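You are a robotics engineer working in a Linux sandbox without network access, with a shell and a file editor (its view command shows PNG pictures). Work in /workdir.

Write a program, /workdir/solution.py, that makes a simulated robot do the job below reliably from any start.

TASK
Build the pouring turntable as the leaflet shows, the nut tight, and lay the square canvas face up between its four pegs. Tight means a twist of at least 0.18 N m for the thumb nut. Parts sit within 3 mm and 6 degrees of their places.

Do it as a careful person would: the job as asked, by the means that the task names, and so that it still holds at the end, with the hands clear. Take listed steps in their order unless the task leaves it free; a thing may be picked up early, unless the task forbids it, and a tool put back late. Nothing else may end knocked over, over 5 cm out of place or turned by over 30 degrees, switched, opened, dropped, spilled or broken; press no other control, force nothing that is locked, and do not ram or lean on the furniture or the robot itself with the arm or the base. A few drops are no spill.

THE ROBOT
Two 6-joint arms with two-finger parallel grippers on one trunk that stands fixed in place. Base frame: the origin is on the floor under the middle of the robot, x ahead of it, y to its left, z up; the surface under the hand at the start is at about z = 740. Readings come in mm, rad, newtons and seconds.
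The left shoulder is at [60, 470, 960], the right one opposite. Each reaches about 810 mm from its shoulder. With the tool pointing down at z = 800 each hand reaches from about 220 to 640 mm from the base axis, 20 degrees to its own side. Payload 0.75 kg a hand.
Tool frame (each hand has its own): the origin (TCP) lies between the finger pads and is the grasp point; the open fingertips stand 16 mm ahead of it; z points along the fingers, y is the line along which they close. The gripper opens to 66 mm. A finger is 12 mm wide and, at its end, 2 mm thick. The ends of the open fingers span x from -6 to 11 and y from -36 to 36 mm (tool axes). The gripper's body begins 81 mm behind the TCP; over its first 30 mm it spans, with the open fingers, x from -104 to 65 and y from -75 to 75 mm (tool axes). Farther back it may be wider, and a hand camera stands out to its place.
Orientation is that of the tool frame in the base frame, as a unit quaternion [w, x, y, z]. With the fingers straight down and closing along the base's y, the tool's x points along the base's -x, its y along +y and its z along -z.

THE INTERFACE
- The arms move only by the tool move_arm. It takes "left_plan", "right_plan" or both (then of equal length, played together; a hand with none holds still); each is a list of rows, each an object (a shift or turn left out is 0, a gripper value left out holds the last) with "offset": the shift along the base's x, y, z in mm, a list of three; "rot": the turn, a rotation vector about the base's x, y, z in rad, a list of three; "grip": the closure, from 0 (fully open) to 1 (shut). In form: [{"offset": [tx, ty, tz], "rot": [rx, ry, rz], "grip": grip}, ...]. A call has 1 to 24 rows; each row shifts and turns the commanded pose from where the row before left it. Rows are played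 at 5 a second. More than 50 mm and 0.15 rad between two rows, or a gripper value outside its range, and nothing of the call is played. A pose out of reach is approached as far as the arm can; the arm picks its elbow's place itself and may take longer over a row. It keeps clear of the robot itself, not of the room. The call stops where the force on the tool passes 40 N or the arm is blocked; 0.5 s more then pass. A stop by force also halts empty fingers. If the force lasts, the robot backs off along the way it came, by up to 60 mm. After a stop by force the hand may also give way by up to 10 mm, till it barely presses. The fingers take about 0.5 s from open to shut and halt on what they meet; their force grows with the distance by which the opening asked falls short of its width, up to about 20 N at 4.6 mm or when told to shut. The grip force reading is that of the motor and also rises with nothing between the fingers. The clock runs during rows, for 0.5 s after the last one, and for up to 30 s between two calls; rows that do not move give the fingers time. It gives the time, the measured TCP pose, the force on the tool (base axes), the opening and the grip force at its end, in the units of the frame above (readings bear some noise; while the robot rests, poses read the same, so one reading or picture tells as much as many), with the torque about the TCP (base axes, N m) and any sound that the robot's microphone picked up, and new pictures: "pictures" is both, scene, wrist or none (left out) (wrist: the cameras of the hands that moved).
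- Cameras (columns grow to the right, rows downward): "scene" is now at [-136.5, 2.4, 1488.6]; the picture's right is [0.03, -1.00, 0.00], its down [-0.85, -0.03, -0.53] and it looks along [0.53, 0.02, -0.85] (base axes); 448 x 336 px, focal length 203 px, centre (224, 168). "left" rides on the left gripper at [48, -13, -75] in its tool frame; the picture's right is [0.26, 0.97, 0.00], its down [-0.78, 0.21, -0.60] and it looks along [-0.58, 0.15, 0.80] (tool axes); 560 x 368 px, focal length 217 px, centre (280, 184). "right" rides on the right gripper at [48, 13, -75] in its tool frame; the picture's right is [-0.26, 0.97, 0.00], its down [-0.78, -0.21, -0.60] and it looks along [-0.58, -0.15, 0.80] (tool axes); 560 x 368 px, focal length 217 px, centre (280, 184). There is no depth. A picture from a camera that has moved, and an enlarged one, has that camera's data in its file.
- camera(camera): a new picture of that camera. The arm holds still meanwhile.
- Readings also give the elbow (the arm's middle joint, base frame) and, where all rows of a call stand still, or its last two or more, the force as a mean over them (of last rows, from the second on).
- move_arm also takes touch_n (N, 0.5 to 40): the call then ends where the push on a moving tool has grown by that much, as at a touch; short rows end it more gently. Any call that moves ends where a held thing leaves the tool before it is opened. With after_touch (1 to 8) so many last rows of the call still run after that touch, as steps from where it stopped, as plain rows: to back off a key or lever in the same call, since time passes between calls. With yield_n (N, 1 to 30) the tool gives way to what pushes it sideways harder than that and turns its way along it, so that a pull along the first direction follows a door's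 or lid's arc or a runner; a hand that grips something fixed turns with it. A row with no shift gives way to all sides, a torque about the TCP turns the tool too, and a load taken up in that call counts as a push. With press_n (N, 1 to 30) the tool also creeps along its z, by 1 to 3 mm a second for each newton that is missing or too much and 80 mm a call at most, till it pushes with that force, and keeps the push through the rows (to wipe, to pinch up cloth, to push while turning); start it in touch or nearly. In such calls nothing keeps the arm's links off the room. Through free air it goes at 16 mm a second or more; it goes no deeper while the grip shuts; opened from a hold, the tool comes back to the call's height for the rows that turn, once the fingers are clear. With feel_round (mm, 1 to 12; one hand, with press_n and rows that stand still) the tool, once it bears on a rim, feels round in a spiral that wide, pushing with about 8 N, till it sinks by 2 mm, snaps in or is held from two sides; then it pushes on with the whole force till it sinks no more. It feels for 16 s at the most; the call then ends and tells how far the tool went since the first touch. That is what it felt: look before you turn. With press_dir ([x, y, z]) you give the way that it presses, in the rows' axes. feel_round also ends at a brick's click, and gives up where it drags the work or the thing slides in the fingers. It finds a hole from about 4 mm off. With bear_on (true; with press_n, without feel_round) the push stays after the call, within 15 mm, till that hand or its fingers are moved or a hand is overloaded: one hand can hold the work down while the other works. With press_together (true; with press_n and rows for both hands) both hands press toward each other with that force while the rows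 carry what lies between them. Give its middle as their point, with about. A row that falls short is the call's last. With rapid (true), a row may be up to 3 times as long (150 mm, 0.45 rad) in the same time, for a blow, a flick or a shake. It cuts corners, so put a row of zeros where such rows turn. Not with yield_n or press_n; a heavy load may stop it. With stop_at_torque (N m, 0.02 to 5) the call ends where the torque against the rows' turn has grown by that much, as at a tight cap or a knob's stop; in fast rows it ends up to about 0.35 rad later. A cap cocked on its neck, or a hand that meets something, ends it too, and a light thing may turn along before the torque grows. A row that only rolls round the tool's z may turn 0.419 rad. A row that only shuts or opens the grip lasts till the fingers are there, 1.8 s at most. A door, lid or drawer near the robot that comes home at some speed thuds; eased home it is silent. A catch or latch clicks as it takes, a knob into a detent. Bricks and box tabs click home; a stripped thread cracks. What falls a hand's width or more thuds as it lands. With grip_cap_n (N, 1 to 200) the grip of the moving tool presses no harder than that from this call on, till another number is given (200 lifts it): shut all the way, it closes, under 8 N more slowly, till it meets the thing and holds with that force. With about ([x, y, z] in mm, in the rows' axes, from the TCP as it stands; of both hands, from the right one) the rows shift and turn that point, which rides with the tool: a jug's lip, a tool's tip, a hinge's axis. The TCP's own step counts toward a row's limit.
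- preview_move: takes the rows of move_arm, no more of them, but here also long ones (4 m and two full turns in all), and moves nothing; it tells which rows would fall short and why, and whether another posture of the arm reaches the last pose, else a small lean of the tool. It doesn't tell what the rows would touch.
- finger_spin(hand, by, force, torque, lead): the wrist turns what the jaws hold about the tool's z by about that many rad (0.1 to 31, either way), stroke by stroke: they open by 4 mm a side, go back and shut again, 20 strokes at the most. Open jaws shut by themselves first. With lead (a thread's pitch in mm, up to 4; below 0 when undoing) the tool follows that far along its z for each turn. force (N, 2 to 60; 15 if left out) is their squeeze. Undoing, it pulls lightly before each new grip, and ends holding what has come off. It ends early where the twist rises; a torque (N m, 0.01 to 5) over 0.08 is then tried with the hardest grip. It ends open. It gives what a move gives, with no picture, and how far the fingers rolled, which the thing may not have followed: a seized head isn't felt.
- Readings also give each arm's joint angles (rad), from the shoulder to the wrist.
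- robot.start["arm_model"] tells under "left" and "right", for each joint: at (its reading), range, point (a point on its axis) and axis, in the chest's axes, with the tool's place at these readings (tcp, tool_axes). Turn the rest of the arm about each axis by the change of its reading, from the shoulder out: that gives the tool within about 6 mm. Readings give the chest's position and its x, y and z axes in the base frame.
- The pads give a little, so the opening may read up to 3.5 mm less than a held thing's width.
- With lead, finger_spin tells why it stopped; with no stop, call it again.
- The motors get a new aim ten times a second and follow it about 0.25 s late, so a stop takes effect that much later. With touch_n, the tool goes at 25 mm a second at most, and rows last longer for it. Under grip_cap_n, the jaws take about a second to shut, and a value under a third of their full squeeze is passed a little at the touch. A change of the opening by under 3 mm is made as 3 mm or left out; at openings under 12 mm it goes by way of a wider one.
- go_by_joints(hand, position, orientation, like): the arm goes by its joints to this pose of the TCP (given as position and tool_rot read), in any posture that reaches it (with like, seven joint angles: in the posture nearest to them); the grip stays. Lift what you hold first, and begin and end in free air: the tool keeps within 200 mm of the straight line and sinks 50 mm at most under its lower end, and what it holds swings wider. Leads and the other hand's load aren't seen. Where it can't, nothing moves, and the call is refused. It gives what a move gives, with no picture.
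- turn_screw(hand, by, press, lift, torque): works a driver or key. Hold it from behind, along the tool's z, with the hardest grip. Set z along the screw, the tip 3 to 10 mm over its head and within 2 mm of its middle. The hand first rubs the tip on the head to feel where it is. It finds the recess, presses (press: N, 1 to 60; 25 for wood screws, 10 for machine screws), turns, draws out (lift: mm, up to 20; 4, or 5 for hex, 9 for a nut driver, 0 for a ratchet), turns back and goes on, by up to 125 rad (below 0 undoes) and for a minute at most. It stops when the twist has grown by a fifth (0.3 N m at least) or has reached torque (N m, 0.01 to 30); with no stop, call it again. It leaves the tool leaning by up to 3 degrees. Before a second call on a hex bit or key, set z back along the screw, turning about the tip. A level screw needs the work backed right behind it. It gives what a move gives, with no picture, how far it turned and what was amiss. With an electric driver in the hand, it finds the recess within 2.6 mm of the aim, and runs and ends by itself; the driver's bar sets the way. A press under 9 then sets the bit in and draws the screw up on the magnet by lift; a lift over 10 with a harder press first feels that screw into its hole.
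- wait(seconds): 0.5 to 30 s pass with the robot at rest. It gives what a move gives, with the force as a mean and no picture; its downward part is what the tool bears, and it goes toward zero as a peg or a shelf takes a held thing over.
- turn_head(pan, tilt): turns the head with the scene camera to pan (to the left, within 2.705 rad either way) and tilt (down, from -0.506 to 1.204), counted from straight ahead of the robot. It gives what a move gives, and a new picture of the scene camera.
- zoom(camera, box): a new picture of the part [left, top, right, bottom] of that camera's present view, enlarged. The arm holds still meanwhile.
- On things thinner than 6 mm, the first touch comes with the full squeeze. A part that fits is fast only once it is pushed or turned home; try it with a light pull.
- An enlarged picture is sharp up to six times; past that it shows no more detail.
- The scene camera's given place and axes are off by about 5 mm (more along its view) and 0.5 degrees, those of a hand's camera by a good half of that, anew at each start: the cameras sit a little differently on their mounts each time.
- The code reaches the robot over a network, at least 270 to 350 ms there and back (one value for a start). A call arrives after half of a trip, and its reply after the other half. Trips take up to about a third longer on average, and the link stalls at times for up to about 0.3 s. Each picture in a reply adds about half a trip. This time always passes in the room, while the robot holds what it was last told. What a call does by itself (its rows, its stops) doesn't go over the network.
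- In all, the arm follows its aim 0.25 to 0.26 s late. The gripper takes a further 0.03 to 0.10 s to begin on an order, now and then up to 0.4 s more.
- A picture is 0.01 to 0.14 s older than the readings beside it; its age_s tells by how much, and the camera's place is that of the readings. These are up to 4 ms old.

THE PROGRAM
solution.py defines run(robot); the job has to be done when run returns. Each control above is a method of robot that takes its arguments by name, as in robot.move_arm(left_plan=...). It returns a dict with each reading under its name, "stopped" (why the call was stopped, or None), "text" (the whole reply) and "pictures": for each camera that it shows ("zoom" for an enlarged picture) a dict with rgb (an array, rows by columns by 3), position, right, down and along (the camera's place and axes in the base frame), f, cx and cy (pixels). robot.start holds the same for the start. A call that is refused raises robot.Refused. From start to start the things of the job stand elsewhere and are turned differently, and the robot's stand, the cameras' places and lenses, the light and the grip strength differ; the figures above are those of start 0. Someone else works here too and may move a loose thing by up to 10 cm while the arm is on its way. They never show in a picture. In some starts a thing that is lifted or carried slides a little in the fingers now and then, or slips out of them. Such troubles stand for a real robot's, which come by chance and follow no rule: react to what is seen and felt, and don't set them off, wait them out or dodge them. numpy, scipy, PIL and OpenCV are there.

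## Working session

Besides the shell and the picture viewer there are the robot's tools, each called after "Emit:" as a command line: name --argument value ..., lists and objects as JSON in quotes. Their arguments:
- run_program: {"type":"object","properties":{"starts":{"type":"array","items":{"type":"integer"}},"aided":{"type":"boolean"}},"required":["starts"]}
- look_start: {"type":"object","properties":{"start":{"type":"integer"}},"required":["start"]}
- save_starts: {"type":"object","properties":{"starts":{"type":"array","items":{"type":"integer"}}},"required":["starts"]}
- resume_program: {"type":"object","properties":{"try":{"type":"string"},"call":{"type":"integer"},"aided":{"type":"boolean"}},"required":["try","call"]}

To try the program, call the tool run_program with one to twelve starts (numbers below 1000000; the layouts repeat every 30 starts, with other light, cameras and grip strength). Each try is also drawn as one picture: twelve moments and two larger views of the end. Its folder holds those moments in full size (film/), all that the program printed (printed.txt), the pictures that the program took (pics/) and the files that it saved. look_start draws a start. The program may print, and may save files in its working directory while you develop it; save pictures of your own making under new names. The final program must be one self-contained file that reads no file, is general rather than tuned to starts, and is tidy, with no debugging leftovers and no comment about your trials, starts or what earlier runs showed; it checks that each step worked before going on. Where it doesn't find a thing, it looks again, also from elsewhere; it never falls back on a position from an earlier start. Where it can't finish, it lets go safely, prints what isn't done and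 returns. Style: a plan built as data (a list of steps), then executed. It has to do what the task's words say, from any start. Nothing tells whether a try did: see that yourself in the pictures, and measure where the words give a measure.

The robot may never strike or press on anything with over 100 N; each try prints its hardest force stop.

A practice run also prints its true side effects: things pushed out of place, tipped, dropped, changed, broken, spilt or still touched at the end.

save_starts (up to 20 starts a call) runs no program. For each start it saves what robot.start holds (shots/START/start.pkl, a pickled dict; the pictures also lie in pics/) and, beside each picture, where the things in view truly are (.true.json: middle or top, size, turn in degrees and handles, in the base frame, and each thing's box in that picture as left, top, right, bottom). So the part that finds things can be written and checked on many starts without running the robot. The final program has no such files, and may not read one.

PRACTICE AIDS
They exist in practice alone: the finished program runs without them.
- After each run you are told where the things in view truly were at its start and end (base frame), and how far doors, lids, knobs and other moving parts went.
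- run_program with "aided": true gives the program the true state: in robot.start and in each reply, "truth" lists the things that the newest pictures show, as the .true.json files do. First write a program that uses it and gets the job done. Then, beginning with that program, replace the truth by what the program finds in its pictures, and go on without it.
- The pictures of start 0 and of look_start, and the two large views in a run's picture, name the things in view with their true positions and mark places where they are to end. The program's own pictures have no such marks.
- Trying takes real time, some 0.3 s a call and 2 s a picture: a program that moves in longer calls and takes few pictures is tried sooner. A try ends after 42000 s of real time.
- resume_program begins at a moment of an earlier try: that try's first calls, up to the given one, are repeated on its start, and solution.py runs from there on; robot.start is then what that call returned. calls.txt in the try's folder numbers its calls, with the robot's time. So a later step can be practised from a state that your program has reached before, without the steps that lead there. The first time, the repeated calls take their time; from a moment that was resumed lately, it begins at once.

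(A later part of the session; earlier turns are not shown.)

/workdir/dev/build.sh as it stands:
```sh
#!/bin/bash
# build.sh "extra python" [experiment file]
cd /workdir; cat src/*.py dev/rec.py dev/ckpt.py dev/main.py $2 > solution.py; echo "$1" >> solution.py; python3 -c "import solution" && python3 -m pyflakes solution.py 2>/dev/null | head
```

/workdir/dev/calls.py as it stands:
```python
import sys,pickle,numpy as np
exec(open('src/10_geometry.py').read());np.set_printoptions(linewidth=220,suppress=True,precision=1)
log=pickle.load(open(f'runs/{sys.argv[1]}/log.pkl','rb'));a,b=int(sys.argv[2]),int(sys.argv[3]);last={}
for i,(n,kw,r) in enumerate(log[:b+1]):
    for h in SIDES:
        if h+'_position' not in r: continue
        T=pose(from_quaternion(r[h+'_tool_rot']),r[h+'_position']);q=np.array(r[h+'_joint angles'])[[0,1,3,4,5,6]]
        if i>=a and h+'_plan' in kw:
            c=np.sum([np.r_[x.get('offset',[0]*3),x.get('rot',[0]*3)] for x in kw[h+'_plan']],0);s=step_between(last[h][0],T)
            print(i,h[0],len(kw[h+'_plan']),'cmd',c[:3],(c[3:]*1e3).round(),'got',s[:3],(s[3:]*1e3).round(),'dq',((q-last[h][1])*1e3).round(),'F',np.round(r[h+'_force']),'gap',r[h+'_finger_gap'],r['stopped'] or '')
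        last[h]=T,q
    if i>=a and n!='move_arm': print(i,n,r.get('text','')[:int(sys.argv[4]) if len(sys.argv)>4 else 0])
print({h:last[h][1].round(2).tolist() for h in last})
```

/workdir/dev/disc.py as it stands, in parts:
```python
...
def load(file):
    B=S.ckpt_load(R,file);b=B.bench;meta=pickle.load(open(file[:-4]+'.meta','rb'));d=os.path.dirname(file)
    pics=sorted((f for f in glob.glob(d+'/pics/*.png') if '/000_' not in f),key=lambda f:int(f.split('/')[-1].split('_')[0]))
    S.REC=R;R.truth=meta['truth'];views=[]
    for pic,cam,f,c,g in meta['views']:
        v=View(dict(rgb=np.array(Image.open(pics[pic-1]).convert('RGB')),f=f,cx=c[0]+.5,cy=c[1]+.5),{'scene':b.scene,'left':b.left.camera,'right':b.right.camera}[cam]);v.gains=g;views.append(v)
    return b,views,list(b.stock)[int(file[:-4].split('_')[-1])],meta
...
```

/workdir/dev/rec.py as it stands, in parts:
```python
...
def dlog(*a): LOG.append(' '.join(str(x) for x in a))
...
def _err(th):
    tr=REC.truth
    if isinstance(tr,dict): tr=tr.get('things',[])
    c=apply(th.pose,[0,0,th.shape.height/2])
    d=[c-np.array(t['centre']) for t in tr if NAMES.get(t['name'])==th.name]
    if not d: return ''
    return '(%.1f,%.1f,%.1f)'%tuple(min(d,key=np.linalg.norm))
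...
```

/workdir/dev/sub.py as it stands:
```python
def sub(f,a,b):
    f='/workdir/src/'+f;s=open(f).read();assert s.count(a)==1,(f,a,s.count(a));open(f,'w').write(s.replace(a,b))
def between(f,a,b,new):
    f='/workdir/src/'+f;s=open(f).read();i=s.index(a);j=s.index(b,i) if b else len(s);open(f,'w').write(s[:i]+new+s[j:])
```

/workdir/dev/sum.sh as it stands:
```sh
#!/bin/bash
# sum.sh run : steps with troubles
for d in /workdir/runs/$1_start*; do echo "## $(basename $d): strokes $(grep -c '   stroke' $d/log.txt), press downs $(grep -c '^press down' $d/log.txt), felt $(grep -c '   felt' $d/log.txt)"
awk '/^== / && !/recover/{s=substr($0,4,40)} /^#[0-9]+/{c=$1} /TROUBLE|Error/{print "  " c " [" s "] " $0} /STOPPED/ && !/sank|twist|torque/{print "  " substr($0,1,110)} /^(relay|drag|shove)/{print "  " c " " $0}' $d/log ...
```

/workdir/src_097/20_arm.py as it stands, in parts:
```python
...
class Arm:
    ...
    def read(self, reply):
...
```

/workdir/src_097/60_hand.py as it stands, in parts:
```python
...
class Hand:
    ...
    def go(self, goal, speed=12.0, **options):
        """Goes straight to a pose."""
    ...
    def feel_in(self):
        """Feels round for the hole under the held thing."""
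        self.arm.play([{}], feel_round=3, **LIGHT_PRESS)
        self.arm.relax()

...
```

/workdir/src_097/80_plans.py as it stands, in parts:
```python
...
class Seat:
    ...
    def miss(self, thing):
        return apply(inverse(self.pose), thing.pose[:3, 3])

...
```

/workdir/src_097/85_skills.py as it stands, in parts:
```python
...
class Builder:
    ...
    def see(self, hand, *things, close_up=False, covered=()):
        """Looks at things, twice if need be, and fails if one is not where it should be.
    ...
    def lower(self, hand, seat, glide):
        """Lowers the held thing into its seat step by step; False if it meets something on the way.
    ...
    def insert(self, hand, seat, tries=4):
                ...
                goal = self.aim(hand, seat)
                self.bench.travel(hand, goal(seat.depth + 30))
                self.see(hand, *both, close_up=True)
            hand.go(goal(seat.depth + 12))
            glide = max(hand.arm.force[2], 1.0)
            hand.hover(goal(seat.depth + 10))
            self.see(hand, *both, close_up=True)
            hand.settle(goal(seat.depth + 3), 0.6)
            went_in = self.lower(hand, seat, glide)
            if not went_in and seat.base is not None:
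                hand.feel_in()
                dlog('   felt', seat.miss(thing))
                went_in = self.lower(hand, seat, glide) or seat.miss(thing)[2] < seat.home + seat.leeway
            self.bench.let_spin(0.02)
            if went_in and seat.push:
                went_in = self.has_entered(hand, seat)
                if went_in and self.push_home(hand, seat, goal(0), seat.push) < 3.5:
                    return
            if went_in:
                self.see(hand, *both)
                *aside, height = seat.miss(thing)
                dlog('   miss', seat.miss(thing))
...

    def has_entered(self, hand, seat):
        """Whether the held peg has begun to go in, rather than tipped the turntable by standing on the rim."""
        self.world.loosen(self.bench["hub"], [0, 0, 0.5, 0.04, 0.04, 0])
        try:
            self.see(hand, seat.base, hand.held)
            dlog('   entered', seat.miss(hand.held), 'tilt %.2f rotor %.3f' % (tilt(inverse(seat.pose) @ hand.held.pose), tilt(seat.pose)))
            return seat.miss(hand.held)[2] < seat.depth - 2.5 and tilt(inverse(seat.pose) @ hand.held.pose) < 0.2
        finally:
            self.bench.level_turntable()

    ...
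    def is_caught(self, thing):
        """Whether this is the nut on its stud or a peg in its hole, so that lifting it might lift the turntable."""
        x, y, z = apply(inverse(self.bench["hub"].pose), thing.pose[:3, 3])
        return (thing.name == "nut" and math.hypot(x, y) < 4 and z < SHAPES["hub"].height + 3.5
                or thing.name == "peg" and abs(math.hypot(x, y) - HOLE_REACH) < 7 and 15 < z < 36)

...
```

```bash
cd /workdir && python3 - <<'EOF'
exec(open('/workdir/dev/sub.py').read())
sub('85_skills.py','''            went_in = self.lower(hand, seat, glide)
            if not went_in and seat.base is not None:
                hand.feel_in()
''','''            went_in = self.lower(hand, seat, glide)
            if not went_in and seat.leeway and self.hangs_on(hand, seat):
                return
            if not went_in and seat.base is not None:
                hand.feel_in()
''')
sub('85_skills.py','''    def has_entered(self, hand, seat):''','''    def hangs_on(self, hand, seat):
        """Whether the held washer has the stud's tip in its bore, so that it will slide down once it is let go."""
        self.see(hand, seat.base, hand.held, close_up=True)
        *aside, height = seat.miss(hand.held)
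        dlog('   hangs', seat.miss(hand.held), _err(hand.held))
        return height < seat.depth + 0.5 and math.hypot(*aside) < 1.1

    def has_entered(self, hand, seat):''')
sub('85_skills.py','''        """Whether this is the nut on its stud or a peg in its hole, so that lifting it might lift the turntable."""''',
 '''        """Whether a part is on the stud or in a hole, so that lifting it might cock it or lift the turntable."""''')
sub('85_skills.py','''(thing.name == "nut" and math.hypot(x, y) < 4''','''(thing.name in ("washer", "nut") and math.hypot(x, y) < 4''')
EOF
grep -n 'in ("washer", "nut")' src/85_skills.py | awk '{print length($0)}'; dev/build.sh "OVERLAY=False"; df -h /workdir | tail -1
```

```text
111
/dev/vda        252G  6.1G   76G   8% /
```

Emit:
run_program --starts '[160,161,162,163,164,165,166,167,168,169]'

```text
start 160: the program ran to its end; ended at 1136 s after 716 calls; force stops 0; side effects: none; picture: runs/098_start160/film.png
truly, at the start (base frame, mm): spindle foot middle [516.0, 2.0, 771.0], turned -48.0 degrees; thrust bearing middle [381.0, 270.0, 745.0], turned -156.0 degrees; turntable hub middle [328.0, 35.0, 765.0], turned -145.0 degrees; blue cross arm middle [393.0, -247.0, 747.0], turned -91.0 degrees; pink cross arm middle [297.0, -256.0, 747.0], turned -86.0 degrees; steel washer middle [539.0, -196.0, 757.0], turned -101.0 degrees; canvas peg middle [452.0, -139.0, 763.0], turned -92.0 degrees; canvas peg middle [450.0, -194.0, 763.0], turned -92.0 degrees; canvas peg middle [448.0, -249.0, 763.0], turned -92.0 degrees; canvas peg middle [441.0, -377.0, 754.0], turned -16.0 degrees; square blank canvas middle [523.0, 239.0, 788.0], turned -69.0 degrees; thumb nut middle [529.0, -250.0, 753.0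], turned -101.0 degrees; peg block middle [449.0, -222.0, 748.0], turned -92.0 degrees; washer board middle [534.0, -225.0, 748.0], turned -101.0 degrees; canvas stand block middle [523.0, 239.0, 760.0], turned -69.0 degrees
truly, at the end (base frame, mm): spindle foot middle [357.0, -18.0, 771.0], turned -46.0 degrees; turntable hub middle [357.0, -18.0, 806.0], turned 148.0 degrees; blue cross arm middle [357.0, -18.0, 816.0], turned -163.0 degrees; pink cross arm middle [357.0, -19.0, 816.0], turned 107.0 degrees; canvas peg middle [435.0, 5.0, 830.0], turned -134.0 degrees; canvas peg middle [278.0, -42.0, 830.0], turned -60.0 degrees; canvas peg middle [333.0, 59.0, 830.0], turned 0.0 degrees; canvas peg middle [380.0, -97.0, 830.0], turned 128.0 degrees; square blank canvas middle [356.0, -19.0, 844.0], turned -73.0 degrees; peg block middle [448.0, -225.0, 748.0], turned -91.0 degrees; canvas stand block middle [523.0, 240.0, 760.0], turned -69.0 degrees; washer board middle [534.0, -225.0, 748.0], turned -101.0 degrees
The nut is tight at 0.27 N m.
The turntable is built and the canvas lies on it.
cpu 55

start 161: the program ran to its end; ended at 1087 s after 682 calls; force stops 0; side effects: none; picture: runs/098_start161/film.png
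truly, at the start (base frame, mm): spindle foot middle [436.0, 18.0, 771.0], turned -85.0 degrees; thrust bearing middle [554.0, 99.0, 745.0], turned -160.0 degrees; turntable hub middle [464.0, 175.0, 765.0], turned 87.0 degrees; blue cross arm middle [378.0, -225.0, 747.0], turned 91.0 degrees; pink cross arm middle [316.0, -228.0, 747.0], turned -96.0 degrees; steel washer middle [575.0, -46.0, 757.0], turned -68.0 degrees; canvas peg middle [450.0, -167.0, 763.0], turned -94.0 degrees; canvas peg middle [446.0, -222.0, 763.0], turned -94.0 degrees; canvas peg middle [442.0, -277.0, 763.0], turned -94.0 degrees; canvas peg middle [439.0, -332.0, 763.0], turned -94.0 degrees; square blank canvas middle [508.0, 318.0, 788.0], turned -70.0 degrees; thumb nut middle [583.0, -94.0, 753.0], turned 61.0 degrees; washer board middle [586.0, -73.0, 748.0], turned -68.0 degrees; peg block middle [444.0, -249.0, 748.0], turned -94.0 degrees; canvas stand block middle [508.0, 318.0, 760.0], turned -70.0 degrees; leaflet middle [770.0, 25.0, 873.0], turned -85.0 degrees
truly, at the end (base frame, mm): spindle foot middle [380.0, -13.0, 771.0], turned -83.0 degrees; turntable hub middle [380.0, -14.0, 806.0], turned -3.0 degrees; blue cross arm middle [380.0, -14.0, 816.0], turned 19.0 degrees; pink cross arm middle [380.0, -14.0, 816.0], turned 110.0 degrees; canvas peg middle [303.0, -41.0, 830.0], turned -75.0 degrees; canvas peg middle [408.0, -91.0, 830.0], turned -15.0 degrees; canvas peg middle [457.0, 12.0, 830.0], turned -16.0 degrees; canvas peg middle [352.0, 62.0, 830.0], turned 153.0 degrees; square blank canvas middle [381.0, -15.0, 844.0], turned -71.0 degrees; canvas stand block middle [508.0, 318.0, 760.0], turned -70.0 degrees; peg block middle [441.0, -252.0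, 748.0], turned -93.0 degrees
The nut is tight at 0.27 N m.
The turntable is built and the canvas lies on it.
cpu 54

start 162: the program ran to its end; ended at 1187 s after 725 calls; force stops 0; side effects: none; picture: runs/098_start162/film.png
truly, at the start (base frame, mm): spindle foot middle [400.0, 47.0, 771.0], turned -21.0 degrees; thrust bearing middle [457.0, 222.0, 745.0], turned -163.0 degrees; turntable hub middle [304.0, 372.0, 765.0], turned -102.0 degrees; blue cross arm middle [369.0, -205.0, 747.0], turned -86.0 degrees; pink cross arm middle [306.0, -162.0, 747.0], turned -93.0 degrees; steel washer middle [549.0, -68.0, 757.0], turned -76.0 degrees; canvas peg middle [432.0, -90.0, 763.0], turned -86.0 degrees; canvas peg middle [436.0, -145.0, 763.0], turned -86.0 degrees; canvas peg middle [439.0, -200.0, 763.0], turned -86.0 degrees; canvas peg middle [538.0, -274.0, 759.0], turned 168.0 degrees; square blank canvas middle [570.0, 248.0, 788.0], turned -109.0 degrees; thumb nut middle [536.0, -126.0, 753.0], turned 87.0 degrees; peg block middle [437.0, -173.0, 748.0], turned -86.0 degrees; washer board middle [556.0, -98.0, 748.0], turned -76.0 degrees; canvas stand block middle [570.0, 248.0, 760.0], turned -109.0 degrees
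truly, at the end (base frame, mm): spindle foot middle [329.0, 33.0, 771.0], turned -18.0 degrees; thrust bearing middle [329.0, 33.0, 775.0], turned 95.0 degrees; turntable hub middle [329.0, 33.0, 806.0], turned -16.0 degrees; blue cross arm middle [329.0, 33.0, 816.0], turned 19.0 degrees; pink cross arm middle [328.0, 33.0, 816.0], turned 109.0 degrees; steel washer middle [328.0, 33.0, 824.0], turned -78.0 degrees; canvas peg middle [356.0, -45.0, 830.0], turned -67.0 degrees; canvas peg middle [252.0, 6.0, 830.0], turned -111.0 degrees; canvas peg middle [301.0, 110.0, 830.0], turned -173.0 degrees; canvas peg middle [406.0, 60.0, 830.0], turned 144.0 degrees; square blank canvas middle [329.0, 33.0, 844.0], turned -161.0 degrees; thumb nut middle [329.0, 33.0, 830.0], turned -19.0 degrees; peg block middle [436.0, -177.0, 748.0], turned -86.0 degrees; canvas stand block middle [569.0, 247.0, 760.0], turned -108.0 degrees
Trying to put the thrust bearing on the spindle: the left hand was stopped: stopped in row 6 (left hand): the held thing left the tool; the commanded pose is now the measured one.
Trying to put the blue arm on the stud: the blue arm is not where it should be.
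The nut is tight at 0.26 N m.
The turntable is built and the canvas lies on it.
cpu 76

start 163: the program ran to its end; ended at 1065 s after 667 calls; force stops 0; side effects: none; picture: runs/098_start163/film.png
truly, at the start (base frame, mm): spindle foot middle [465.0, 104.0, 771.0], turned 169.0 degrees; thrust bearing middle [381.0, 410.0, 745.0], turned -75.0 degrees; turntable hub middle [285.0, 132.0, 765.0], turned 19.0 degrees; blue cross arm middle [287.0, -177.0, 747.0], turned -88.0 degrees; pink cross arm middle [204.0, -212.0, 747.0], turned -92.0 degrees; steel washer middle [469.0, -90.0, 757.0], turned -113.0 degrees; canvas peg middle [355.0, -42.0, 763.0], turned -88.0 degrees; canvas peg middle [356.0, -97.0, 763.0], turned -88.0 degrees; canvas peg middle [358.0, -152.0, 763.0], turned -88.0 degrees; canvas peg middle [320.0, -403.0, 759.0], turned -130.0 degrees; square blank canvas middle [422.0, 315.0, 788.0], turned -88.0 degrees; thumb nut middle [435.0, -151.0, 753.0], turned 164.0 degrees; peg block middle [357.0, -124.0, 748.0], turned -88.0 degrees; washer board middle [457.0, -118.0, 748.0], turned -113.0 degrees; canvas stand block middle [422.0, 315.0, 760.0], turned -88.0 degrees; leaflet middle [668.0, 5.0, 873.0], turned -88.0 degrees
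truly, at the end (base frame, mm): spindle foot middle [282.0, 66.0, 771.0], turned 171.0 degrees; thrust bearing middle [282.0, 66.0, 775.0], turned -14.0 degrees; turntable hub middle [282.0, 66.0, 806.0], turned -38.0 degrees; blue cross arm middle [283.0, 67.0, 816.0], turned 23.0 degrees; pink cross arm middle [282.0, 67.0, 816.0], turned 113.0 degrees; canvas peg middle [251.0, 142.0, 830.0], turned 53.0 degrees; canvas peg middle [207.0, 35.0, 830.0], turned -112.0 degrees; canvas peg middle [314.0, -9.0, 830.0], turned -20.0 degrees; canvas peg middle [358.0, 97.0, 830.0], turned 14.0 degrees; square blank canvas middle [283.0, 67.0, 844.0], turned -157.0 degrees; canvas stand block middle [422.0, 315.0, 760.0], turned -88.0 degrees; peg block middle [355.0, -125.0, 748.0], turned -89.0 degrees; washer board middle [457.0, -118.0, 748.0], turned -113.0 degrees
The nut is tight at 0.27 N m.
The turntable is built and the canvas lies on it.
cpu 71

start 164: the program ran to its end; ended at 1119 s after 709 calls; force stops 1, the hardest at 40 N; side effects: none; picture: runs/098_start164/film.png
truly, at the start (base frame, mm): spindle foot middle [441.0, 54.0, 771.0], turned 162.0 degrees; thrust bearing middle [279.0, 253.0, 745.0], turned 10.0 degrees; turntable hub middle [219.0, 163.0, 765.0], turned 147.0 degrees; blue cross arm middle [280.0, -178.0, 747.0], turned -90.0 degrees; steel washer middle [468.0, -180.0, 757.0], turned -96.0 degrees; canvas peg middle [334.0, -122.0, 763.0], turned -87.0 degrees; canvas peg middle [337.0, -177.0, 763.0], turned -87.0 degrees; canvas peg middle [340.0, -232.0, 763.0], turned -87.0 degrees; canvas peg middle [308.0, -385.0, 759.0], turned -66.0 degrees; square blank canvas middle [433.0, 268.0, 788.0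], turned -109.0 degrees; thumb nut middle [441.0, -233.0, 753.0], turned 63.0 degrees; washer board middle [465.0, -209.0, 748.0], turned -96.0 degrees; peg block middle [339.0, -205.0, 748.0], turned -87.0 degrees; leaflet middle [667.0, 172.0, 873.0], turned -85.0 degrees
truly, at the end (base frame, mm): spindle foot middle [315.0, 36.0, 771.0], turned 164.0 degrees; thrust bearing middle [315.0, 36.0, 775.0], turned 59.0 degrees; turntable hub middle [315.0, 36.0, 806.0], turned 36.0 degrees; blue cross arm middle [315.0, 36.0, 816.0], turned 26.0 degrees; pink cross arm middle [315.0, 37.0, 816.0], turned 115.0 degrees; steel washer middle [315.0, 36.0, 824.0], turned -62.0 degrees; canvas peg middle [280.0, 111.0, 830.0], turned -3.0 degrees; canvas peg middle [350.0, -38.0, 830.0], turned -17.0 degrees; canvas peg middle [241.0, 1.0, 830.0], turned -107.0 degrees; canvas peg middle [388.0, 72.0, 830.0], turned -116.0 degrees; square blank canvas middle [314.0, 37.0, 844.0], turned -155.0 degrees; canvas stand block middle [437.0, 279.0, 760.0], turned -113.0 degrees; peg block middle [338.0, -206.0, 748.0], turned -86.0 degrees; washer board middle [461.0, -203.0, 748.0], turned -96.0 degrees
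Trying to put the blue arm on the stud: the right hand was stopped: stopped in row 6 (right hand): the held thing left the tool; the commanded pose is now the measured one.
The nut is tight at 0.33 N m.
The turntable is built and the canvas lies on it.
cpu 78

start 165: the program ran to its end; ended at 1125 s after 706 calls; force stops 0; side effects: none; picture: runs/098_start165/film.png
truly, at the start (base frame, mm): spindle foot middle [392.0, 30.0, 771.0], turned -101.0 degrees; thrust bearing middle [432.0, 395.0, 745.0], turned -156.0 degrees; turntable hub middle [526.0, 136.0, 765.0], turned -149.0 degrees; blue cross arm middle [370.0, -182.0, 747.0], turned -95.0 degrees; pink cross arm middle [296.0, -232.0, 747.0], turned -98.0 degrees; steel washer middle [567.0, -57.0, 757.0], turned -60.0 degrees; canvas peg middle [431.0, -91.0, 763.0], turned -87.0 degrees; canvas peg middle [434.0, -146.0, 763.0], turned -87.0 degrees; canvas peg middle [437.0, -201.0, 763.0], turned -87.0 degrees; canvas peg middle [497.0, -254.0, 759.0], turned -46.0 degrees; square blank canvas middle [472.0, 299.0, 788.0], turned -72.0 degrees; thumb nut middle [580.0, -124.0, 753.0], turned -136.0 degrees; peg block middle [436.0, -173.0, 748.0], turned -87.0 degrees; washer board middle [582.0, -83.0, 748.0], turned -60.0 degrees; canvas stand block middle [472.0, 299.0, 760.0], turned -72.0 degrees
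truly, at the end (base frame, mm): spindle foot middle [323.0, 30.0, 771.0], turned -100.0 degrees; turntable hub middle [323.0, 30.0, 806.0], turned 52.0 degrees; blue cross arm middle [323.0, 31.0, 816.0], turned 22.0 degrees; pink cross arm middle [323.0, 31.0, 816.0], turned 113.0 degrees; canvas peg middle [355.0, -45.0, 830.0], turned -79.0 degrees; canvas peg middle [247.0, 0.0, 830.0], turned -112.0 degrees; canvas peg middle [292.0, 106.0, 830.0], turned 9.0 degrees; canvas peg middle [399.0, 61.0, 830.0], turned 24.0 degrees; square blank canvas middle [322.0, 31.0, 844.0], turned -69.0 degrees; canvas stand block middle [471.0, 299.0, 760.0], turned -72.0 degrees; peg block middle [434.0, -175.0, 748.0], turned -87.0 degrees
Trying to put the blue arm on the stud: the right hand was stopped: stopped in row 5 (right hand): the held thing left the tool; the commanded pose is now the measured one.
The nut is tight at 0.26 N m.
The turntable is built and the canvas lies on it.
cpu 78

start 166: the program ran to its end; ended at 1113 s after 676 calls; force stops 0; side effects: none; picture: runs/098_start166/film.png
truly, at the start (base frame, mm): spindle foot middle [438.0, 41.0, 771.0], turned 113.0 degrees; thrust bearing middle [310.0, 199.0, 745.0], turned -71.0 degrees; turntable hub middle [263.0, 110.0, 765.0], turned 96.0 degrees; blue cross arm middle [301.0, -158.0, 747.0], turned -89.0 degrees; pink cross arm middle [234.0, -163.0, 747.0], turned -89.0 degrees; canvas peg middle [358.0, -104.0, 763.0], turned -87.0 degrees; canvas peg middle [361.0, -159.0, 763.0], turned -87.0 degrees; canvas peg middle [364.0, -214.0, 763.0], turned -87.0 degrees; canvas peg middle [237.0, -364.0, 759.0], turned 98.0 degrees; square blank canvas middle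 [439.0, 270.0, 788.0], turned -102.0 degrees; thumb nut middle [509.0, -191.0, 753.0], turned -84.0 degrees; peg block middle [362.0, -186.0, 748.0], turned -87.0 degrees; canvas stand block middle [439.0, 270.0, 760.0], turned -102.0 degrees; leaflet middle [678.0, 57.0, 873.0], turned -96.0 degrees; washer board middle [507.0, -166.0, 748.0], turned -84.0 degrees
truly, at the end (base frame, mm): spindle foot middle [289.0, 36.0, 771.0], turned 111.0 degrees; thrust bearing middle [290.0, 36.0, 775.0], turned 89.0 degrees; turntable hub middle [290.0, 36.0, 806.0], turned -19.0 degrees; blue cross arm middle [290.0, 36.0, 816.0], turned 118.0 degrees; pink cross arm middle [290.0, 36.0, 816.0], turned 27.0 degrees; canvas peg middle [217.0, -2.0, 830.0], turned -136.0 degrees; canvas peg middle [329.0, -37.0, 830.0], turned -16.0 degrees; canvas peg middle [363.0, 73.0, 830.0], turned -1.0 degrees; canvas peg middle [252.0, 108.0, 830.0], turned -13.0 degrees; square blank canvas middle [289.0, 36.0, 844.0], turned -152.0 degrees; canvas stand block middle [442.0, 274.0, 760.0], turned -106.0 degrees; peg block middle [361.0, -188.0, 748.0], turned -87.0 degrees; washer board middle [511.0, -165.0, 748.0], turned -84.0 degrees
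Trying to put the hub on the spindle: the hub is not where it should be.
The nut is tight at 0.26 N m.
The turntable is built and the canvas lies on it.
cpu 65

start 167: the program ran to its end; ended at 1045 s after 642 calls; force stops 0; side effects: none; picture: runs/098_start167/film.png
truly, at the start (base frame, mm): spindle foot middle [327.0, -8.0, 771.0], turned -99.0 degrees; thrust bearing middle [338.0, 291.0, 745.0], turned 157.0 degrees; turntable hub middle [483.0, -50.0, 765.0], turned -133.0 degrees; blue cross arm middle [282.0, -248.0, 747.0], turned -92.0 degrees; pink cross arm middle [222.0, -259.0, 747.0], turned -95.0 degrees; steel washer middle [474.0, -142.0, 757.0], turned -110.0 degrees; canvas peg middle [350.0, -175.0, 763.0], turned -92.0 degrees; canvas peg middle [348.0, -230.0, 763.0], turned -92.0 degrees; canvas peg middle [346.0, -285.0, 763.0], turned -92.0 degrees; canvas peg middle [433.0, -396.0, 759.0], turned 1.0 degrees; square blank canvas middle [467.0, 231.0, 788.0], turned -83.0 degrees; thumb nut middle [455.0, -194.0, 753.0], turned -110.0 degrees; washer board middle [464.0, -171.0, 748.0], turned -110.0 degrees; peg block middle [347.0, -258.0, 748.0], turned -92.0 degrees; canvas stand block middle [467.0, 231.0, 760.0], turned -83.0 degrees
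truly, at the end (base frame, mm): spindle foot middle [327.0, -8.0, 771.0], turned -99.0 degrees; blue cross arm middle [327.0, -7.0, 816.0], turned 109.0 degrees; pink cross arm middle [328.0, -7.0, 816.0], turned 18.0 degrees; canvas peg middle [353.0, -85.0, 830.0], turned -28.0 degrees; canvas peg middle [250.0, -33.0, 830.0], turned -73.0 degrees; canvas peg middle [405.0, 18.0, 830.0], turned 137.0 degrees; canvas peg middle [301.0, 70.0, 830.0], turned 127.0 degrees; square blank canvas middle [327.0, -8.0, 844.0], turned -71.0 degrees; peg block middle [343.0, -259.0, 748.0], turned -92.0 degrees; canvas stand block middle [467.0, 231.0, 760.0], turned -83.0 degrees; washer board middle [463.0, -171.0, 748.0], turned -110.0 degrees
The nut is tight at 0.27 N m.
The turntable is built and the canvas lies on it.
cpu 65

start 168: the program ran to its end; ended at 1011 s after 651 calls; force stops 0; side effects: none; picture: runs/098_start168/film.png
truly, at the start (base frame, mm): spindle foot middle [371.0, 11.0, 771.0], turned -172.0 degrees; thrust bearing middle [501.0, 161.0, 745.0], turned -133.0 degrees; turntable hub middle [244.0, 105.0, 765.0], turned -113.0 degrees; blue cross arm middle [281.0, -245.0, 747.0], turned -86.0 degrees; pink cross arm middle [205.0, -166.0, 747.0], turned -85.0 degrees; steel washer middle [484.0, -154.0, 757.0], turned -67.0 degrees; canvas peg middle [349.0, -137.0, 763.0], turned -85.0 degrees; canvas peg middle [354.0, -192.0, 763.0], turned -85.0 degrees; canvas peg middle [359.0, -247.0, 763.0], turned -85.0 degrees; canvas peg middle [415.0, -392.0, 759.0], turned -105.0 degrees; square blank canvas middle [320.0, 269.0, 788.0], turned -91.0 degrees; thumb nut middle [505.0, -205.0, 753.0], turned -67.0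 degrees; canvas stand block middle [320.0, 269.0, 760.0], turned -91.0 degrees; peg block middle [356.0, -219.0, 748.0], turned -85.0 degrees; washer board middle [496.0, -182.0, 748.0], turned -67.0 degrees; leaflet middle [692.0, 134.0, 873.0], turned -87.0 degrees
truly, at the end (base frame, mm): spindle foot middle [371.0, 11.0, 771.0], turned -172.0 degrees; turntable hub middle [371.0, 11.0, 806.0], turned 91.0 degrees; blue cross arm middle [372.0, 12.0, 816.0], turned 18.0 degrees; pink cross arm middle [372.0, 12.0, 816.0], turned -72.0 degrees; canvas peg middle [294.0, -13.0, 830.0], turned -112.0 degrees; canvas peg middle [346.0, 90.0, 830.0], turned 7.0 degrees; canvas peg middle [397.0, -66.0, 830.0], turned -67.0 degrees; canvas peg middle [449.0, 38.0, 830.0], turned -10.0 degrees; square blank canvas middle [371.0, 13.0, 844.0], turned -72.0 degrees; canvas stand block middle [320.0, 270.0, 760.0], turned -91.0 degrees; peg block middle [354.0, -225.0, 748.0], turned -84.0 degrees; washer board middle [496.0, -182.0, 748.0], turned -67.0 degrees
The nut is tight at 0.30 N m.
The turntable is built and the canvas lies on it.
cpu 62

start 169: the program ran to its end; ended at 1086 s after 655 calls; force stops 0; side effects: none; picture: runs/098_start169/film.png
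truly, at the start (base frame, mm): spindle foot middle [501.0, 25.0, 771.0], turned 91.0 degrees; thrust bearing middle [372.0, -14.0, 745.0], turned 75.0 degrees; turntable hub middle [252.0, 189.0, 765.0], turned -109.0 degrees; blue cross arm middle [328.0, -197.0, 747.0], turned -90.0 degrees; pink cross arm middle [272.0, -233.0, 747.0], turned -88.0 degrees; canvas peg middle [403.0, -206.0, 763.0], turned -94.0 degrees; canvas peg middle [400.0, -261.0, 763.0], turned -94.0 degrees; canvas peg middle [396.0, -315.0, 763.0], turned -94.0 degrees; canvas peg middle [393.0, -370.0, 763.0], turned -94.0 degrees; square blank canvas middle [502.0, 241.0, 788.0], turned -115.0 degrees; thumb nut middle [497.0, -233.0, 753.0], turned -77.0 degrees; peg block middle [398.0, -288.0, 748.0], turned -94.0 degrees; washer board middle [514.0, -191.0, 748.0], turned -100.0 degrees
truly, at the end (base frame, mm): spindle foot middle [367.0, 4.0, 771.0], turned 87.0 degrees; thrust bearing middle [367.0, 4.0, 775.0], turned 76.0 degrees; turntable hub middle [367.0, 4.0, 806.0], turned 50.0 degrees; blue cross arm middle [368.0, 4.0, 816.0], turned 24.0 degrees; pink cross arm middle [368.0, 4.0, 816.0], turned 114.0 degrees; steel washer middle [367.0, 4.0, 824.0], turned -109.0 degrees; canvas peg middle [442.0, 38.0, 830.0], turned -7.0 degrees; canvas peg middle [293.0, -30.0, 830.0], turned -98.0 degrees; canvas peg middle [334.0, 79.0, 830.0], turned 93.0 degrees; canvas peg middle [401.0, -71.0, 830.0], turned -53.0 degrees; square blank canvas middle [368.0, 4.0, 844.0], turned -156.0 degrees; peg block middle [396.0, -289.0, 748.0], turned -94.0 degrees; canvas stand block middle [505.0, 237.0, 760.0], turned -115.0 degrees; washer board middle [514.0, -191.0, 748.0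], turned -100.0 degrees
Trying to put the blue arm on the stud: the blue arm is not where it should be.
The nut is tight at 0.26 N m.
The turntable is built and the canvas lies on it.
cpu 57
```

```bash
cd /workdir && bash dev/sum.sh 098; for d in runs/098_start*; do awk -v d=$d '/== put the washer/{p=1} /== set the thumb/{p=0} p&&/lower|felt|miss|TROUBLE|hangs|gauge/{print d": "$0}' $d/log.txt; done | cut -c10-160; grep -n -B12 -A6 "STOPPED.*force\|STOPPED.*40" runs/098_start164/log.txt | cut -c1-220 | head -60
```

```text
## 098_start160: strokes 7, press downs 0, felt 2
  #107 shove left [-141.49  -11.92    0.  ]
## 098_start161: strokes 7, press downs 0, felt 2
  #101 shove left [-56.03 -30.08   0.  ]
  #238 relay right [ 297. -150.] True
## 098_start162: strokes 7, press downs 0, felt 3
  #38 STOPPED stopped in row 6 (left hand): the held thing left the tool; the commanded pose is now the measured
  #38 [put the thrust bearing on the spindle be] !! TROUBLE the left hand was stopped: stopped in row 6 (left hand): the held thing left the tool; the commanded pose is now the measured one
  #123 shove left [-76.71 -15.45   0.  ]
  #154 [put the blue arm on the stud blue arm] !! TROUBLE the blue arm is not where it should be
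## 098_start163: strokes 7, press downs 0, felt 2
  #108 shove left [-174.5   -31.97    0.  ]
  #172 drag right [69.94  0.    0.  ]
## 098_start164: strokes 7, press downs 0, felt 2
  #106 shove left [-134.21  -20.1     0.  ]
  #126 STOPPED stopped in row 2 (left hand): the force on the tool passed its limit at 40 N (the readings are fr
  #145 STOPPED stopped in row 6 (right hand): the held thing left the tool; the commanded pose is now the measur
  #145 [put the blue arm on the stud blue arm] !! TROUBLE the right hand was stopped: stopped in row 6 (right hand): the held thing left the tool; the commanded pose is now the measured one
  #197 drag right [74.95  0.    0.  ]
## 098_start165: strokes 7, press downs 0, felt 1
  #110 shove left [-77.33  -2.76   0.  ]
  #150 STOPPED stopped in row 5 (right hand): the held thing left the tool; the commanded pose is now the measur
  #150 [put the blue arm on the stud blue arm] !! TROUBLE the right hand was stopped: stopped in row 5 (right hand): the held thing left the tool; the commanded pose is now the measured one
  #265 relay right [ 289. -120.] True
## 098_start166: strokes 7, press downs 0, felt 1
  #71 [put the hub on the spindle hub] !! TROUBLE the hub is not where it should be
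  #117 shove left [-146.04   -4.04    0.  ]
  #181 drag right [40.08  0.    0.  ]
## 098_start167: strokes 8, press downs 0, felt 1
  #138 drag right [41.4  0.   0. ]
## 098_start168: strokes 7, press downs 0, felt 1
  #136 drag right [61.74  0.    0.  ]
## 098_start169: strokes 7, press downs 0, felt 1
  #100 shove left [-140.4   -22.24    0.  ]
  #132 [put the blue arm on the stud blue arm] !! TROUBLE the blue arm is not where it should be
start160:    lower 3 | 9.7 e1.0 F3 | 9.6 e0.8 F4 | 6.4 e1.8 F3
start160:    miss [0.16 1.05 6.26]
start160:    gauge washer [0.79 0.79 0.79 0.35] [-0.15  0.07  0.81] 
start161:    lower 3 | 8.3 e1.0 F3 | 8.0 e0.8 F7
start161:    hangs [ 0.58 -0.23  8.28] 
start161:    gauge washer [0.82 0.82 0.82 0.  ] [-0.25 -0.24  0.76] 
start162:    lower 1 | 9.2 e1.4 F2 | 9.1 e2.2 F8
start162:    hangs [0.98 1.54 9.07] 
start162:    felt [-0.72 -3.71  6.45]
start162:    lower 1
start162:    miss [-1.31 -1.94  7.14]
start162:    gauge washer [0.83 0.83 0.83 0.  ] [-0.11  0.34  0.77] 
start163:    lower 3 | 9.7 e0.2 F4 | 7.6 e0.5 F4 | 4.0 e1.3 F3
start163:    miss [-0.43 -0.09  4.93]
start163:    gauge washer [0.79 0.79 0.79 0.  ] [-0.23 -0.09  0.74] 
start164:    lower 1 | 9.3 e0.5 F2 | 7.5 e0.4 F2 | 6.7 e0.2 F5 | 6.6 e0.3 F7
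start164:    miss [-0.22  0.1   6.96]
start164:    gauge washer [0.76 0.76 0.76 0.  ] [-0.14 -0.53  0.44] 
start165:    lower 4 | 9.8 e0.2 F4 | 6.9 e0.2 F3 | 5.4 e0.2 F3
start165:    miss [-0.02  0.14  5.91]
start165:    gauge washer [0.87 0.87 0.86 0.  ] [-0.06 -0.51  0.31] 
start166:    lower 1 | 9.3 e0.6 F2 | 8.8 e0.8 F7
start166:    hangs [0.19 0.75 8.81] 
start166:    gauge washer [0.79 0.79 0.63 0.  ] [-0.44 -0.67  0.67] 
start167:    lower 3 | 10.2 e0.8 F2 | 8.4 e0.4 F4 | 3.8 e1.4 F2
start167:    miss [-0.29 -0.26  4.08]
start167:    gauge washer [0.84 0.84 0.84 0.  ] [-0.16 -0.31  0.45] 
start168:    lower 1 | 10.6 e2.2 F3 | 9.8 e1.7 F3 | 6.6 e0.2 F2 | 6.3 e0.3 F3
start168:    miss [-0.55 -0.49  6.23]
start168:    gauge washer [0.76 0.76 0.76 0.  ] [-0.15 -0.12  0.62] 
start169:    lower 3 | 10.5 e0.3 F3 | 7.7 e0.5 F3 | 4.9 e0.2 F3
start169:    miss [-0.06 -0.29  4.2 ]
start169:    gauge washer [0.83 0.83 0.83 0.  ] [-0.18  0.42  0.26] 
73-#105 pic25 left: *foot 0.70/0.8
74-#106 pic26 left: foot 0.71/1.2, *hub 0.53/1.8
75-   gauge hub [0.54 0.54 0.54 0.39 0.   0.   0.   0.  ] [-0.2   0.21 -0.99] 
76-== slide the foot within reach of both hands hub
77-shove left [-134.21  -20.1     0.  ]
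78-#108 pic27 left: *foot 0.68/1.9, *hub 0.55/1.1
79-#112 pic28 left: *foot 0.70/0.9, *hub 0.52/1.8
80-   left [ 0.57  0.28 -0.6 ]
81-   haul [-32.55 -13.41  -0.  ] [16.2 -6.2 -3.8]
82-   haul [-21.16  -8.67  -0.  ] [14.5 -0.9 -1.4]
83-   haul [-13.05  -5.73  -0.  ] [10.9  4.9  1.3]
84-   haul [-7.71 -3.05 -0.  ] [13.4  3.2 -0.5]
85:#126 STOPPED stopped in row 2 (left hand): the force on the tool passed its limit at 40 N (the readings are from after the stop); the commanded pose is now the measured one
86-#130 pic29 left: *foot 0.69/1.0, *hub 0.55/1.4
87-#131 pic30 left: *foot 0.69/0.6
88-#132 pic31 left: foot 0.72/1.6, *hub 0.58/0.9
89-   gauge hub [0.58 0.58 0.58 0.58 0.   0.   0.   0.  ] [-0.24  0.03 -0.82] 
90-== put the blue arm on the stud blue arm
91-move blue arm right 1.21 lean 0.15
```

```bash
cd /workdir && python3 dev/calls.py 098_start164 116 130 | cut -c1-330; cat src/20_arm.py
```

```text
116 l 22 cmd [-133.5  -23.9   13.2] [-15. -13.   3.] got [-101.3   -5.7    6.7] [ -3. -28.  47.] dq [ 168. -229.  415.  -39. -226.  218.] F [16. -6. -4.] gap 46.4 
117 l 3 cmd [-14.9  -5.8  -2.2] [  2.  21. -16.] got [-11.3  -4.7   0.1] [ 6. 10. -6.] dq [23. -2.  0.  4. 11. 16.] F [14. -1. -1.] gap 46.4 
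118 l 3 cmd [-12.8  -4.8  -1.6] [  1.  18. -13.] got [-8.1 -3.   0.4] [ 0. 15. -4.] dq [12.  0.  2. 16. 10.  0.] F [11.  5.  1.] gap 46.4 
119 l 2 cmd [-7.9 -3.1 -0.8] [-0. 11. -8.] got [-5.3 -2.7  0. ] [ 2.  5. -9.] dq [10.  0.  0.  3.  4. -2.] F [13.  3. -0.] gap 46.4 
120 l 1 cmd [-4.7 -1.7 -0.5] [ 0.  6. -5.] got [-0.3  0.   0.1] [-2.  1. -0.] dq [ 0. -1.  0.  2.  0.  0.] F [14.  4.  0.] gap 46.4 
121 l 1 cmd [13.5  6.   1.2] [-3. -6. 25.] got [-0.2 -0.4  0.2] [-5.  7.  2.] dq [-3.  1. -2. 10.  2. -4.] F [9. 6. 2.] gap 46.4 
122 l 1 cmd [10.   4.4  2.2] [-4. -6. 18.] got [ 0.  -0.1  0. ] [0. 0. 3.] dq [0. 0. 0. 0. 0. 2.] F [ 7.  3. -3.] gap 46.4 
123 l 1 cmd [ 6.3  4.7 -2.9] [ 5.  1. 14.] got [-0.1  0.  -0.2] [-0.  3.  3.] dq [0. 0. 0. 4. 0. 0.] F [6. 1. 2.] gap 46.4 
124 l 1 cmd [5.8 1.7 2.7] [-4. -6.  8.] got [0. 0. 0.] [-3. -0.  0.] dq [0. 0. 0. 0. 0. 0.] F [ 5.  0. -1.] gap 46.4 
125 l 1 cmd [ 3.8  2.5 -1.1] [ 2. -0.  7.] got [ 0.1 -0.1  0. ] [-0.  3.  3.] dq [-2.  0.  0.  3.  0.  0.] F [ 3. -0. -0.] gap 46.4 
126 l 2 cmd [0 0 0] [0. 0. 0.] got [ 0.4 -2.2  2.8] [-7. -8. -3.] dq [ 4. -3. -4. -3. -4.  0.] F [-0. -0. -0.] gap 51.5 stopped in row 2 (left hand): the force on the tool passed its limit at 40 N (the readings are from after the stop); the commanded pose is now the measured one
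127 l 1 cmd [-0.3 -0.3 -0. ] [-0.  0.  0.] got [ 0.2  0.1 -0.1] [ 3.  0. -0.] dq [-2.  0.  0.  0.  0.  0.] F [-0.  0.  0.] gap 51.5 
128 l 2 cmd [0 0 0] [0. 0. 0.] got [0.  1.2 0.1] [3. 3. 3.] dq [0. 0. 0. 0. 5. 0.] F [-2.  3.  0.] gap 65.6 
129 l 7 cmd [ 1.5 -2.2 56.4] [-21. -15.  -4.] got [-0.2 -0.7 44.3] [ -3.  -1. -10.] dq [  0. -72. -38.  -6. 109.   5.] F [-1.  1. -5.] gap 65.6 
130 camera 
{'left': [1.0, 0.55, 1.46, 0.11, 1.02, -0.47], 'right': [0.08, -0.26, 2.11, -0.0, 1.29, 0.14]}
# ---------------------------------------------------------------- arms

class Kinematics:
    """One arm as the robot's own model has it."""

    JOINTS = [0, 1, 3, 4, 5, 6]
    AXES = [2, 1, 1, 2, 1, 2]
    CRANK, UPPER, FOREARM, HAND = 59.55, 300.0, 299.9, 199.8

    def __init__(self, start, side):
        model = start["arm_model"][side]
        self.shoulder = np.array(model["point"][1]) + start["chest position"]
        self.signs = np.array([-1, 1, 1, -1, 1, -1]) if side == "left" else np.ones(6)
        self.low, self.high = np.array(model["range"])[self.JOINTS].T

    def frames(self, q):
        """The frame of each joint, and last that of the tool."""
        turret = pose(t=self.shoulder) @ turn_z(q[0])
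        upper = turret @ turn_y(q[1])
        elbow = upper @ shift(self.CRANK, 0, self.UPPER) @ turn_y(q[2])
        forearm = elbow @ shift(z=self.FOREARM) @ turn_z(q[3])
        wrist = forearm @ turn_y(q[4])
        flange = wrist @ turn_z(q[5])
        return [turret, upper, elbow, forearm, wrist, flange, flange @ shift(z=self.HAND)]

    def tool(self, q):
        return self.frames(q)[-1]

    def jacobian(self, q, origin=(0, 0, 0)):
        frames = np.array(self.frames(q)[:6])
        axes = frames[np.arange(6), :3, self.AXES]
        return np.vstack([np.cross(frames[:, :3, 3] - origin, axes).T, axes.T])

    def solve(self, T):
        """Joint angles for a tool pose, with the elbow up and the wrist not flipped; None if too far."""
        x, y, z = T[:3, 3] - self.HAND * T[:3, 2] - self.shoulder
        upper, crank = math.hypot(self.CRANK, self.UPPER), math.atan2(self.CRANK, self.UPPER)
        cosine = (x * x + y * y + z * z - upper ** 2 - self.FOREARM ** 2) / (2 * upper * self.FOREARM)
        if abs(cosine) > 1:
            return None
        bend = math.acos(cosine)
        q0, q2 = math.atan2(y, x), bend + crank
        q1 = (math.atan2(math.hypot(x, y), z) - crank
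              - math.atan2(self.FOREARM * math.sin(bend), upper + self.FOREARM * cosine))
        M = (turn_z(q0) @ turn_y(q1 + q2)).T @ T
        return np.array([q0, q1, q2, math.atan2(M[1, 2], M[0, 2]), tilt(M), math.atan2(M[2, 1], -M[2, 0])])

    def margin(self, q):
        """How far the joints stay from their ends, and the elbow and the wrist from being straight."""
        return min((q - self.low).min(), (self.high - q).min(), q[2] - 0.4, q[4] - 0.2)

    def refine(self, q, T):
        """The coarse joint readings, sharpened by the tool's pose."""
        weights = np.array([20, 20, 20, 1500, 1500, 1500.0])
        here = self.tool(q)
        J = self.jacobian(q, here[:3, 3]) * weights[:, None]
        return q + np.linalg.solve(J.T @ J + 1000.0 ** 2 * np.eye(6), J.T @ (step_between(here, T) * weights))


class Arm:
    """Drives one arm in its joints, allowing for how far each soft joint trails its command."""

    GIVE = np.array([6.3, 6.3, 6.3, 15, 15, 15]) * 1e-3                             # rad per N m
    BAND = np.array([[-3, -16, -7, 0, 0, 0], [3, 7, 4.5, 0, 0, 0]]) * 1e-3          # the lead that overcomes friction
    SAG, SAG_AT = 5.4, (0, 0, -126)     # the weight that the motors leave to the joints' springs, and where on the tool

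    def __init__(self, robot, side):
        self.robot, self.side = robot, side
        self.kinematics = Kinematics(robot.start, side)
        self.read(robot.start)

    def read(self, reply):
        get = lambda name: reply[f"{self.side}_{name}"]
        joints = np.array(get("joint angles"))[Kinematics.JOINTS] * self.kinematics.signs
        self.q = self.kinematics.refine(joints, pose(from_quaternion(get("tool_rot")), get("position")))
        self.gap = get("finger_gap")
        self.force, self.torque = np.array(get("force")), np.array(get("torque"))
        wrist = self.kinematics.frames(self.q)[4][:3, 3]
        self.lead = -self.GIVE * (self.kinematics.jacobian(self.q, wrist).T @ np.r_[self.force / 1000, self.torque])

    @property
    def twist(self):
        """The torque with which the last joint turns the tool clockwise, with that joint's friction."""
        return -self.torque @ self.kinematics.tool(self.q)[:3, 2]

    def lead_for(self, q, force, at):
        """The lead with which the arm pushes with this force at a point of the tool."""
        J = self.kinematics.jacobian(q, apply(self.kinematics.tool(q), at))
        return self.GIVE * (np.asarray(force) / 1000 @ J[:3])

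    def command(self, q):
        """The pose to command for these joint angles."""
        return self.kinematics.tool(q + self.lead_for(q, (0, 0, self.SAG), self.SAG_AT))

    def rows(self, path, speed):
        """Rows through the joint angles in path, each of speed mm at most."""
        rows = []
        for a, b in itertools.pairwise(path):
            count, excess = 0, max(np.abs(b - a).max() / 0.1, 1)
            while excess >= 1:
                count = math.ceil(max(count, 1) * excess)
                steps = np.array([step_between(*pair)
                                  for pair in itertools.pairwise(map(self.command, np.linspace(a, b, count + 1)))])
                excess = (np.linalg.norm(steps.reshape(-1, 2, 3), axis=2) / (speed, 0.12)).max() - 0.15
            rows += [{"offset": step[:3].tolist(), "rot": step[3:].tolist()} for step in steps]
        return rows

    def play(self, rows, **options):
        """Plays rows; gives the reason if they were stopped."""
        for first in range(0, len(rows), 24):
            reply = self.robot.move_arm(**{f"{self.side}_plan": rows[first:first + 24]}, **options)
            self.read(reply)
            if reply["stopped"]:
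                return reply["stopped"]
        return None

    def drive(self, path, speed=35.0, **options):
        """Goes through the joint angles in path."""
        before, lead = self.q, np.clip(self.lead, *self.BAND)
        aims = [before + self.lead]
        for q in path:
            lead = np.where(np.abs(q - before) > 0.0015, np.where(q < before, *self.BAND), lead)
            aims.append(q + lead)
            before = q
        return self.play(self.rows(aims, speed), **options)

    def relax(self):
        """Takes the commanded pose back till the arm pushes on nothing. A hard push reads less than it is."""
        for n in range(8):
            self.play(self.rows([self.q + 0.65 * self.lead, self.q], 15.0))
            if np.abs(self.lead[:3]).max() < (0.006 if n < 2 else 0.012):
                break
```

```bash
cd /workdir && ls runs/098_start164/pics | grep png | sed -n 24,36p | tr '\n' ' '; python3 - <<'EOF'
import pickle
log=pickle.load(open('runs/098_start164/log.pkl','rb'))
for i in (115,125,126,127,128):
    n,kw,r=log[i]
    print(i,n,kw if i>=125 else '',{k:r[k] for k in r if k.startswith(('left_pos','left_force','left_torque','left_finger','left_grip','right_pos','clock'))})
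print(log[126][2]['text'])
EOF
grep -l "passed its limit" runs/0[89]*/log.txt | head -30; grep -h -B3 "passed its limit" runs/0[89]*/log.txt | cut -c1-150 | tail -40
```

```text
093_left.png 108_zoom.png 110_zoom.png 123_left.png 128_left.png 129_zoom.png 131_left.png 136_left.png 156_left.png 157_left.png 158_zoom.png 163_right.png 166_right.png 115 move_arm  {'clock': 194.0, 'left_position': [444.4, 57.6, 806.9], 'left_force': [1.5, -1.6, 4.1], 'left_torque': [0.09, 0.18, -0.05], 'left_finger_gap': 46.4, 'left_grip_force': 26.2, 'right_position': [329.7, -447.6, 983.7]}
125 move_arm {'left_plan': [{'offset': [3.768338963776557, 2.4524561590736624, -1.0726280252631568], 'rot': [0.0023867629151741463, -0.0001329829410677147, 0.007166511375251537]}]} {'clock': 209.6, 'left_position': [317.9, 40.9, 814.2], 'left_force': [2.9, -0.3, -0.5], 'left_torque': [0.14, -0.1, 0.0], 'left_finger_gap': 46.4, 'left_grip_force': 26.7, 'right_position': [329.7, -447.6, 983.8]}
126 move_arm {'left_plan': [{'grip': 0.2727272727272727}, {}]} {'clock': 211.3, 'left_position': [318.3, 38.7, 817.0], 'left_force': [-0.2, -0.5, -0.1], 'left_torque': [-0.04, 0.03, 0.04], 'left_finger_gap': 51.5, 'left_grip_force': 0.1, 'right_position': [329.7, -447.6, 983.8]}
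127 move_arm {'left_plan': [{'offset': [-0.34159193009594446, -0.2920465249347899, -0.03675087921692466], 'rot': [-0.0004016472683884665, 0.0004168808158065595, 3.333817986762886e-05]}]} {'clock': 212.3, 'left_position': [318.5, 38.8, 816.9], 'left_force': [-0.4, 0.1, 0.5], 'left_torque': [-0.06, 0.02, 0.05], 'left_finger_gap': 51.5, 'left_grip_force': 0.0, 'right_position': [329.7, -447.6, 983.8]}
128 move_arm {'left_plan': [{'grip': 0.0}, {}]} {'clock': 213.8, 'left_position': [318.5, 40.0, 817.0], 'left_force': [-2.3, 3.2, 0.3], 'left_torque': [-0.07, -0.1, -0.08], 'left_finger_gap': 65.6, 'left_grip_force': 0.1, 'right_position': [329.7, -447.6, 983.8]}
clock: 211.3
left_position: [318.3, 38.7, 817.0]
left_tool_rot: [0.044, 0.644, 0.761, -0.06]
left_force: [-0.2, -0.5, -0.1]
left_mean force: [2.77, -0.62, 0.25]
left_torque: [-0.04, 0.03, 0.04]
left_finger_gap: 51.5
left_grip_force: 0.1
left_joint angles: [0.997, 0.618, 0.0, 1.497, 0.112, 0.911, -0.473]
left_elbow: [181.0, 283.1, 1170.1]
right_position: [329.7, -447.6, 983.8]
right_tool_rot: [0.005, 0.027, 1.0, 0.0]
right_force: [-0.1, 0.3, 0.1]
right_mean force: [0.12, -0.09, -0.03]
right_torque: [-0.03, 0.01, 0.01]
right_finger_gap: 15.0
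right_grip_force: 0.0
right_joint angles: [0.084, -0.26, 0.0, 2.107, -0.002, 1.286, 0.138]
right_elbow: [40.0, -471.8, 1264.9]
left joints allow a turn about the tool's z of: [2.443, -3.491]
chest position: [0.1, -0.1, 959.9]
chest axes: [[1.0, 0.0, 0.0], [0.0, 1.0, 0.0], [0.0, 0.0, 1.0]]
head pan, tilt: [0.002, 1.0]
stops so far: 1, the hardest at 40 N
stopped in row 2 (left hand): the force on the tool passed its limit at 40 N (the readings are from after the stop); the commanded pose is now the measured one
runs/090_start128/log.txt
runs/094_start14/log.txt
runs/098_start164/log.txt
#139 pic28 left: *blue arm 0.65/3.2(3.8,-4.6,6.9)
#144 pic29 left: *blue arm 0.57/1.8(3.6,-4.6,6.5)
   left [-0.28 -0.09 -2.23]
#149 STOPPED stopped in row 1 (left hand): the force on the tool passed its limit at 44 N (the readings are from after the stop); the commanded pose i
--
#140 pic39 right: foot 0.64/1.0(3.2,2.5,0.3), *hub 0.69/2.1(2.0,2.9,-0.1)
#146 pic40 right: foot 0.64/0.3(3.2,2.5,0.2), *hub 0.65/2.1(1.7,1.9,0.2)
   left [-0.14  0.    0.34]
#154 STOPPED stopped in row 9 (left hand): the force on the tool passed its limit at 40 N (the readings are from after the stop) (hand on the other ar
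!! TROUBLE the left hand was stopped: stopped in row 9 (left hand): the force on the tool passed its limit at 40 N (the readings are from after the st
--
   haul [-21.16  -8.67  -0.  ] [14.5 -0.9 -1.4]
   haul [-13.05  -5.73  -0.  ] [10.9  4.9  1.3]
   haul [-7.71 -3.05 -0.  ] [13.4  3.2 -0.5]
#126 STOPPED stopped in row 2 (left hand): the force on the tool passed its limit at 40 N (the readings are from after the stop); the commanded pose i
```

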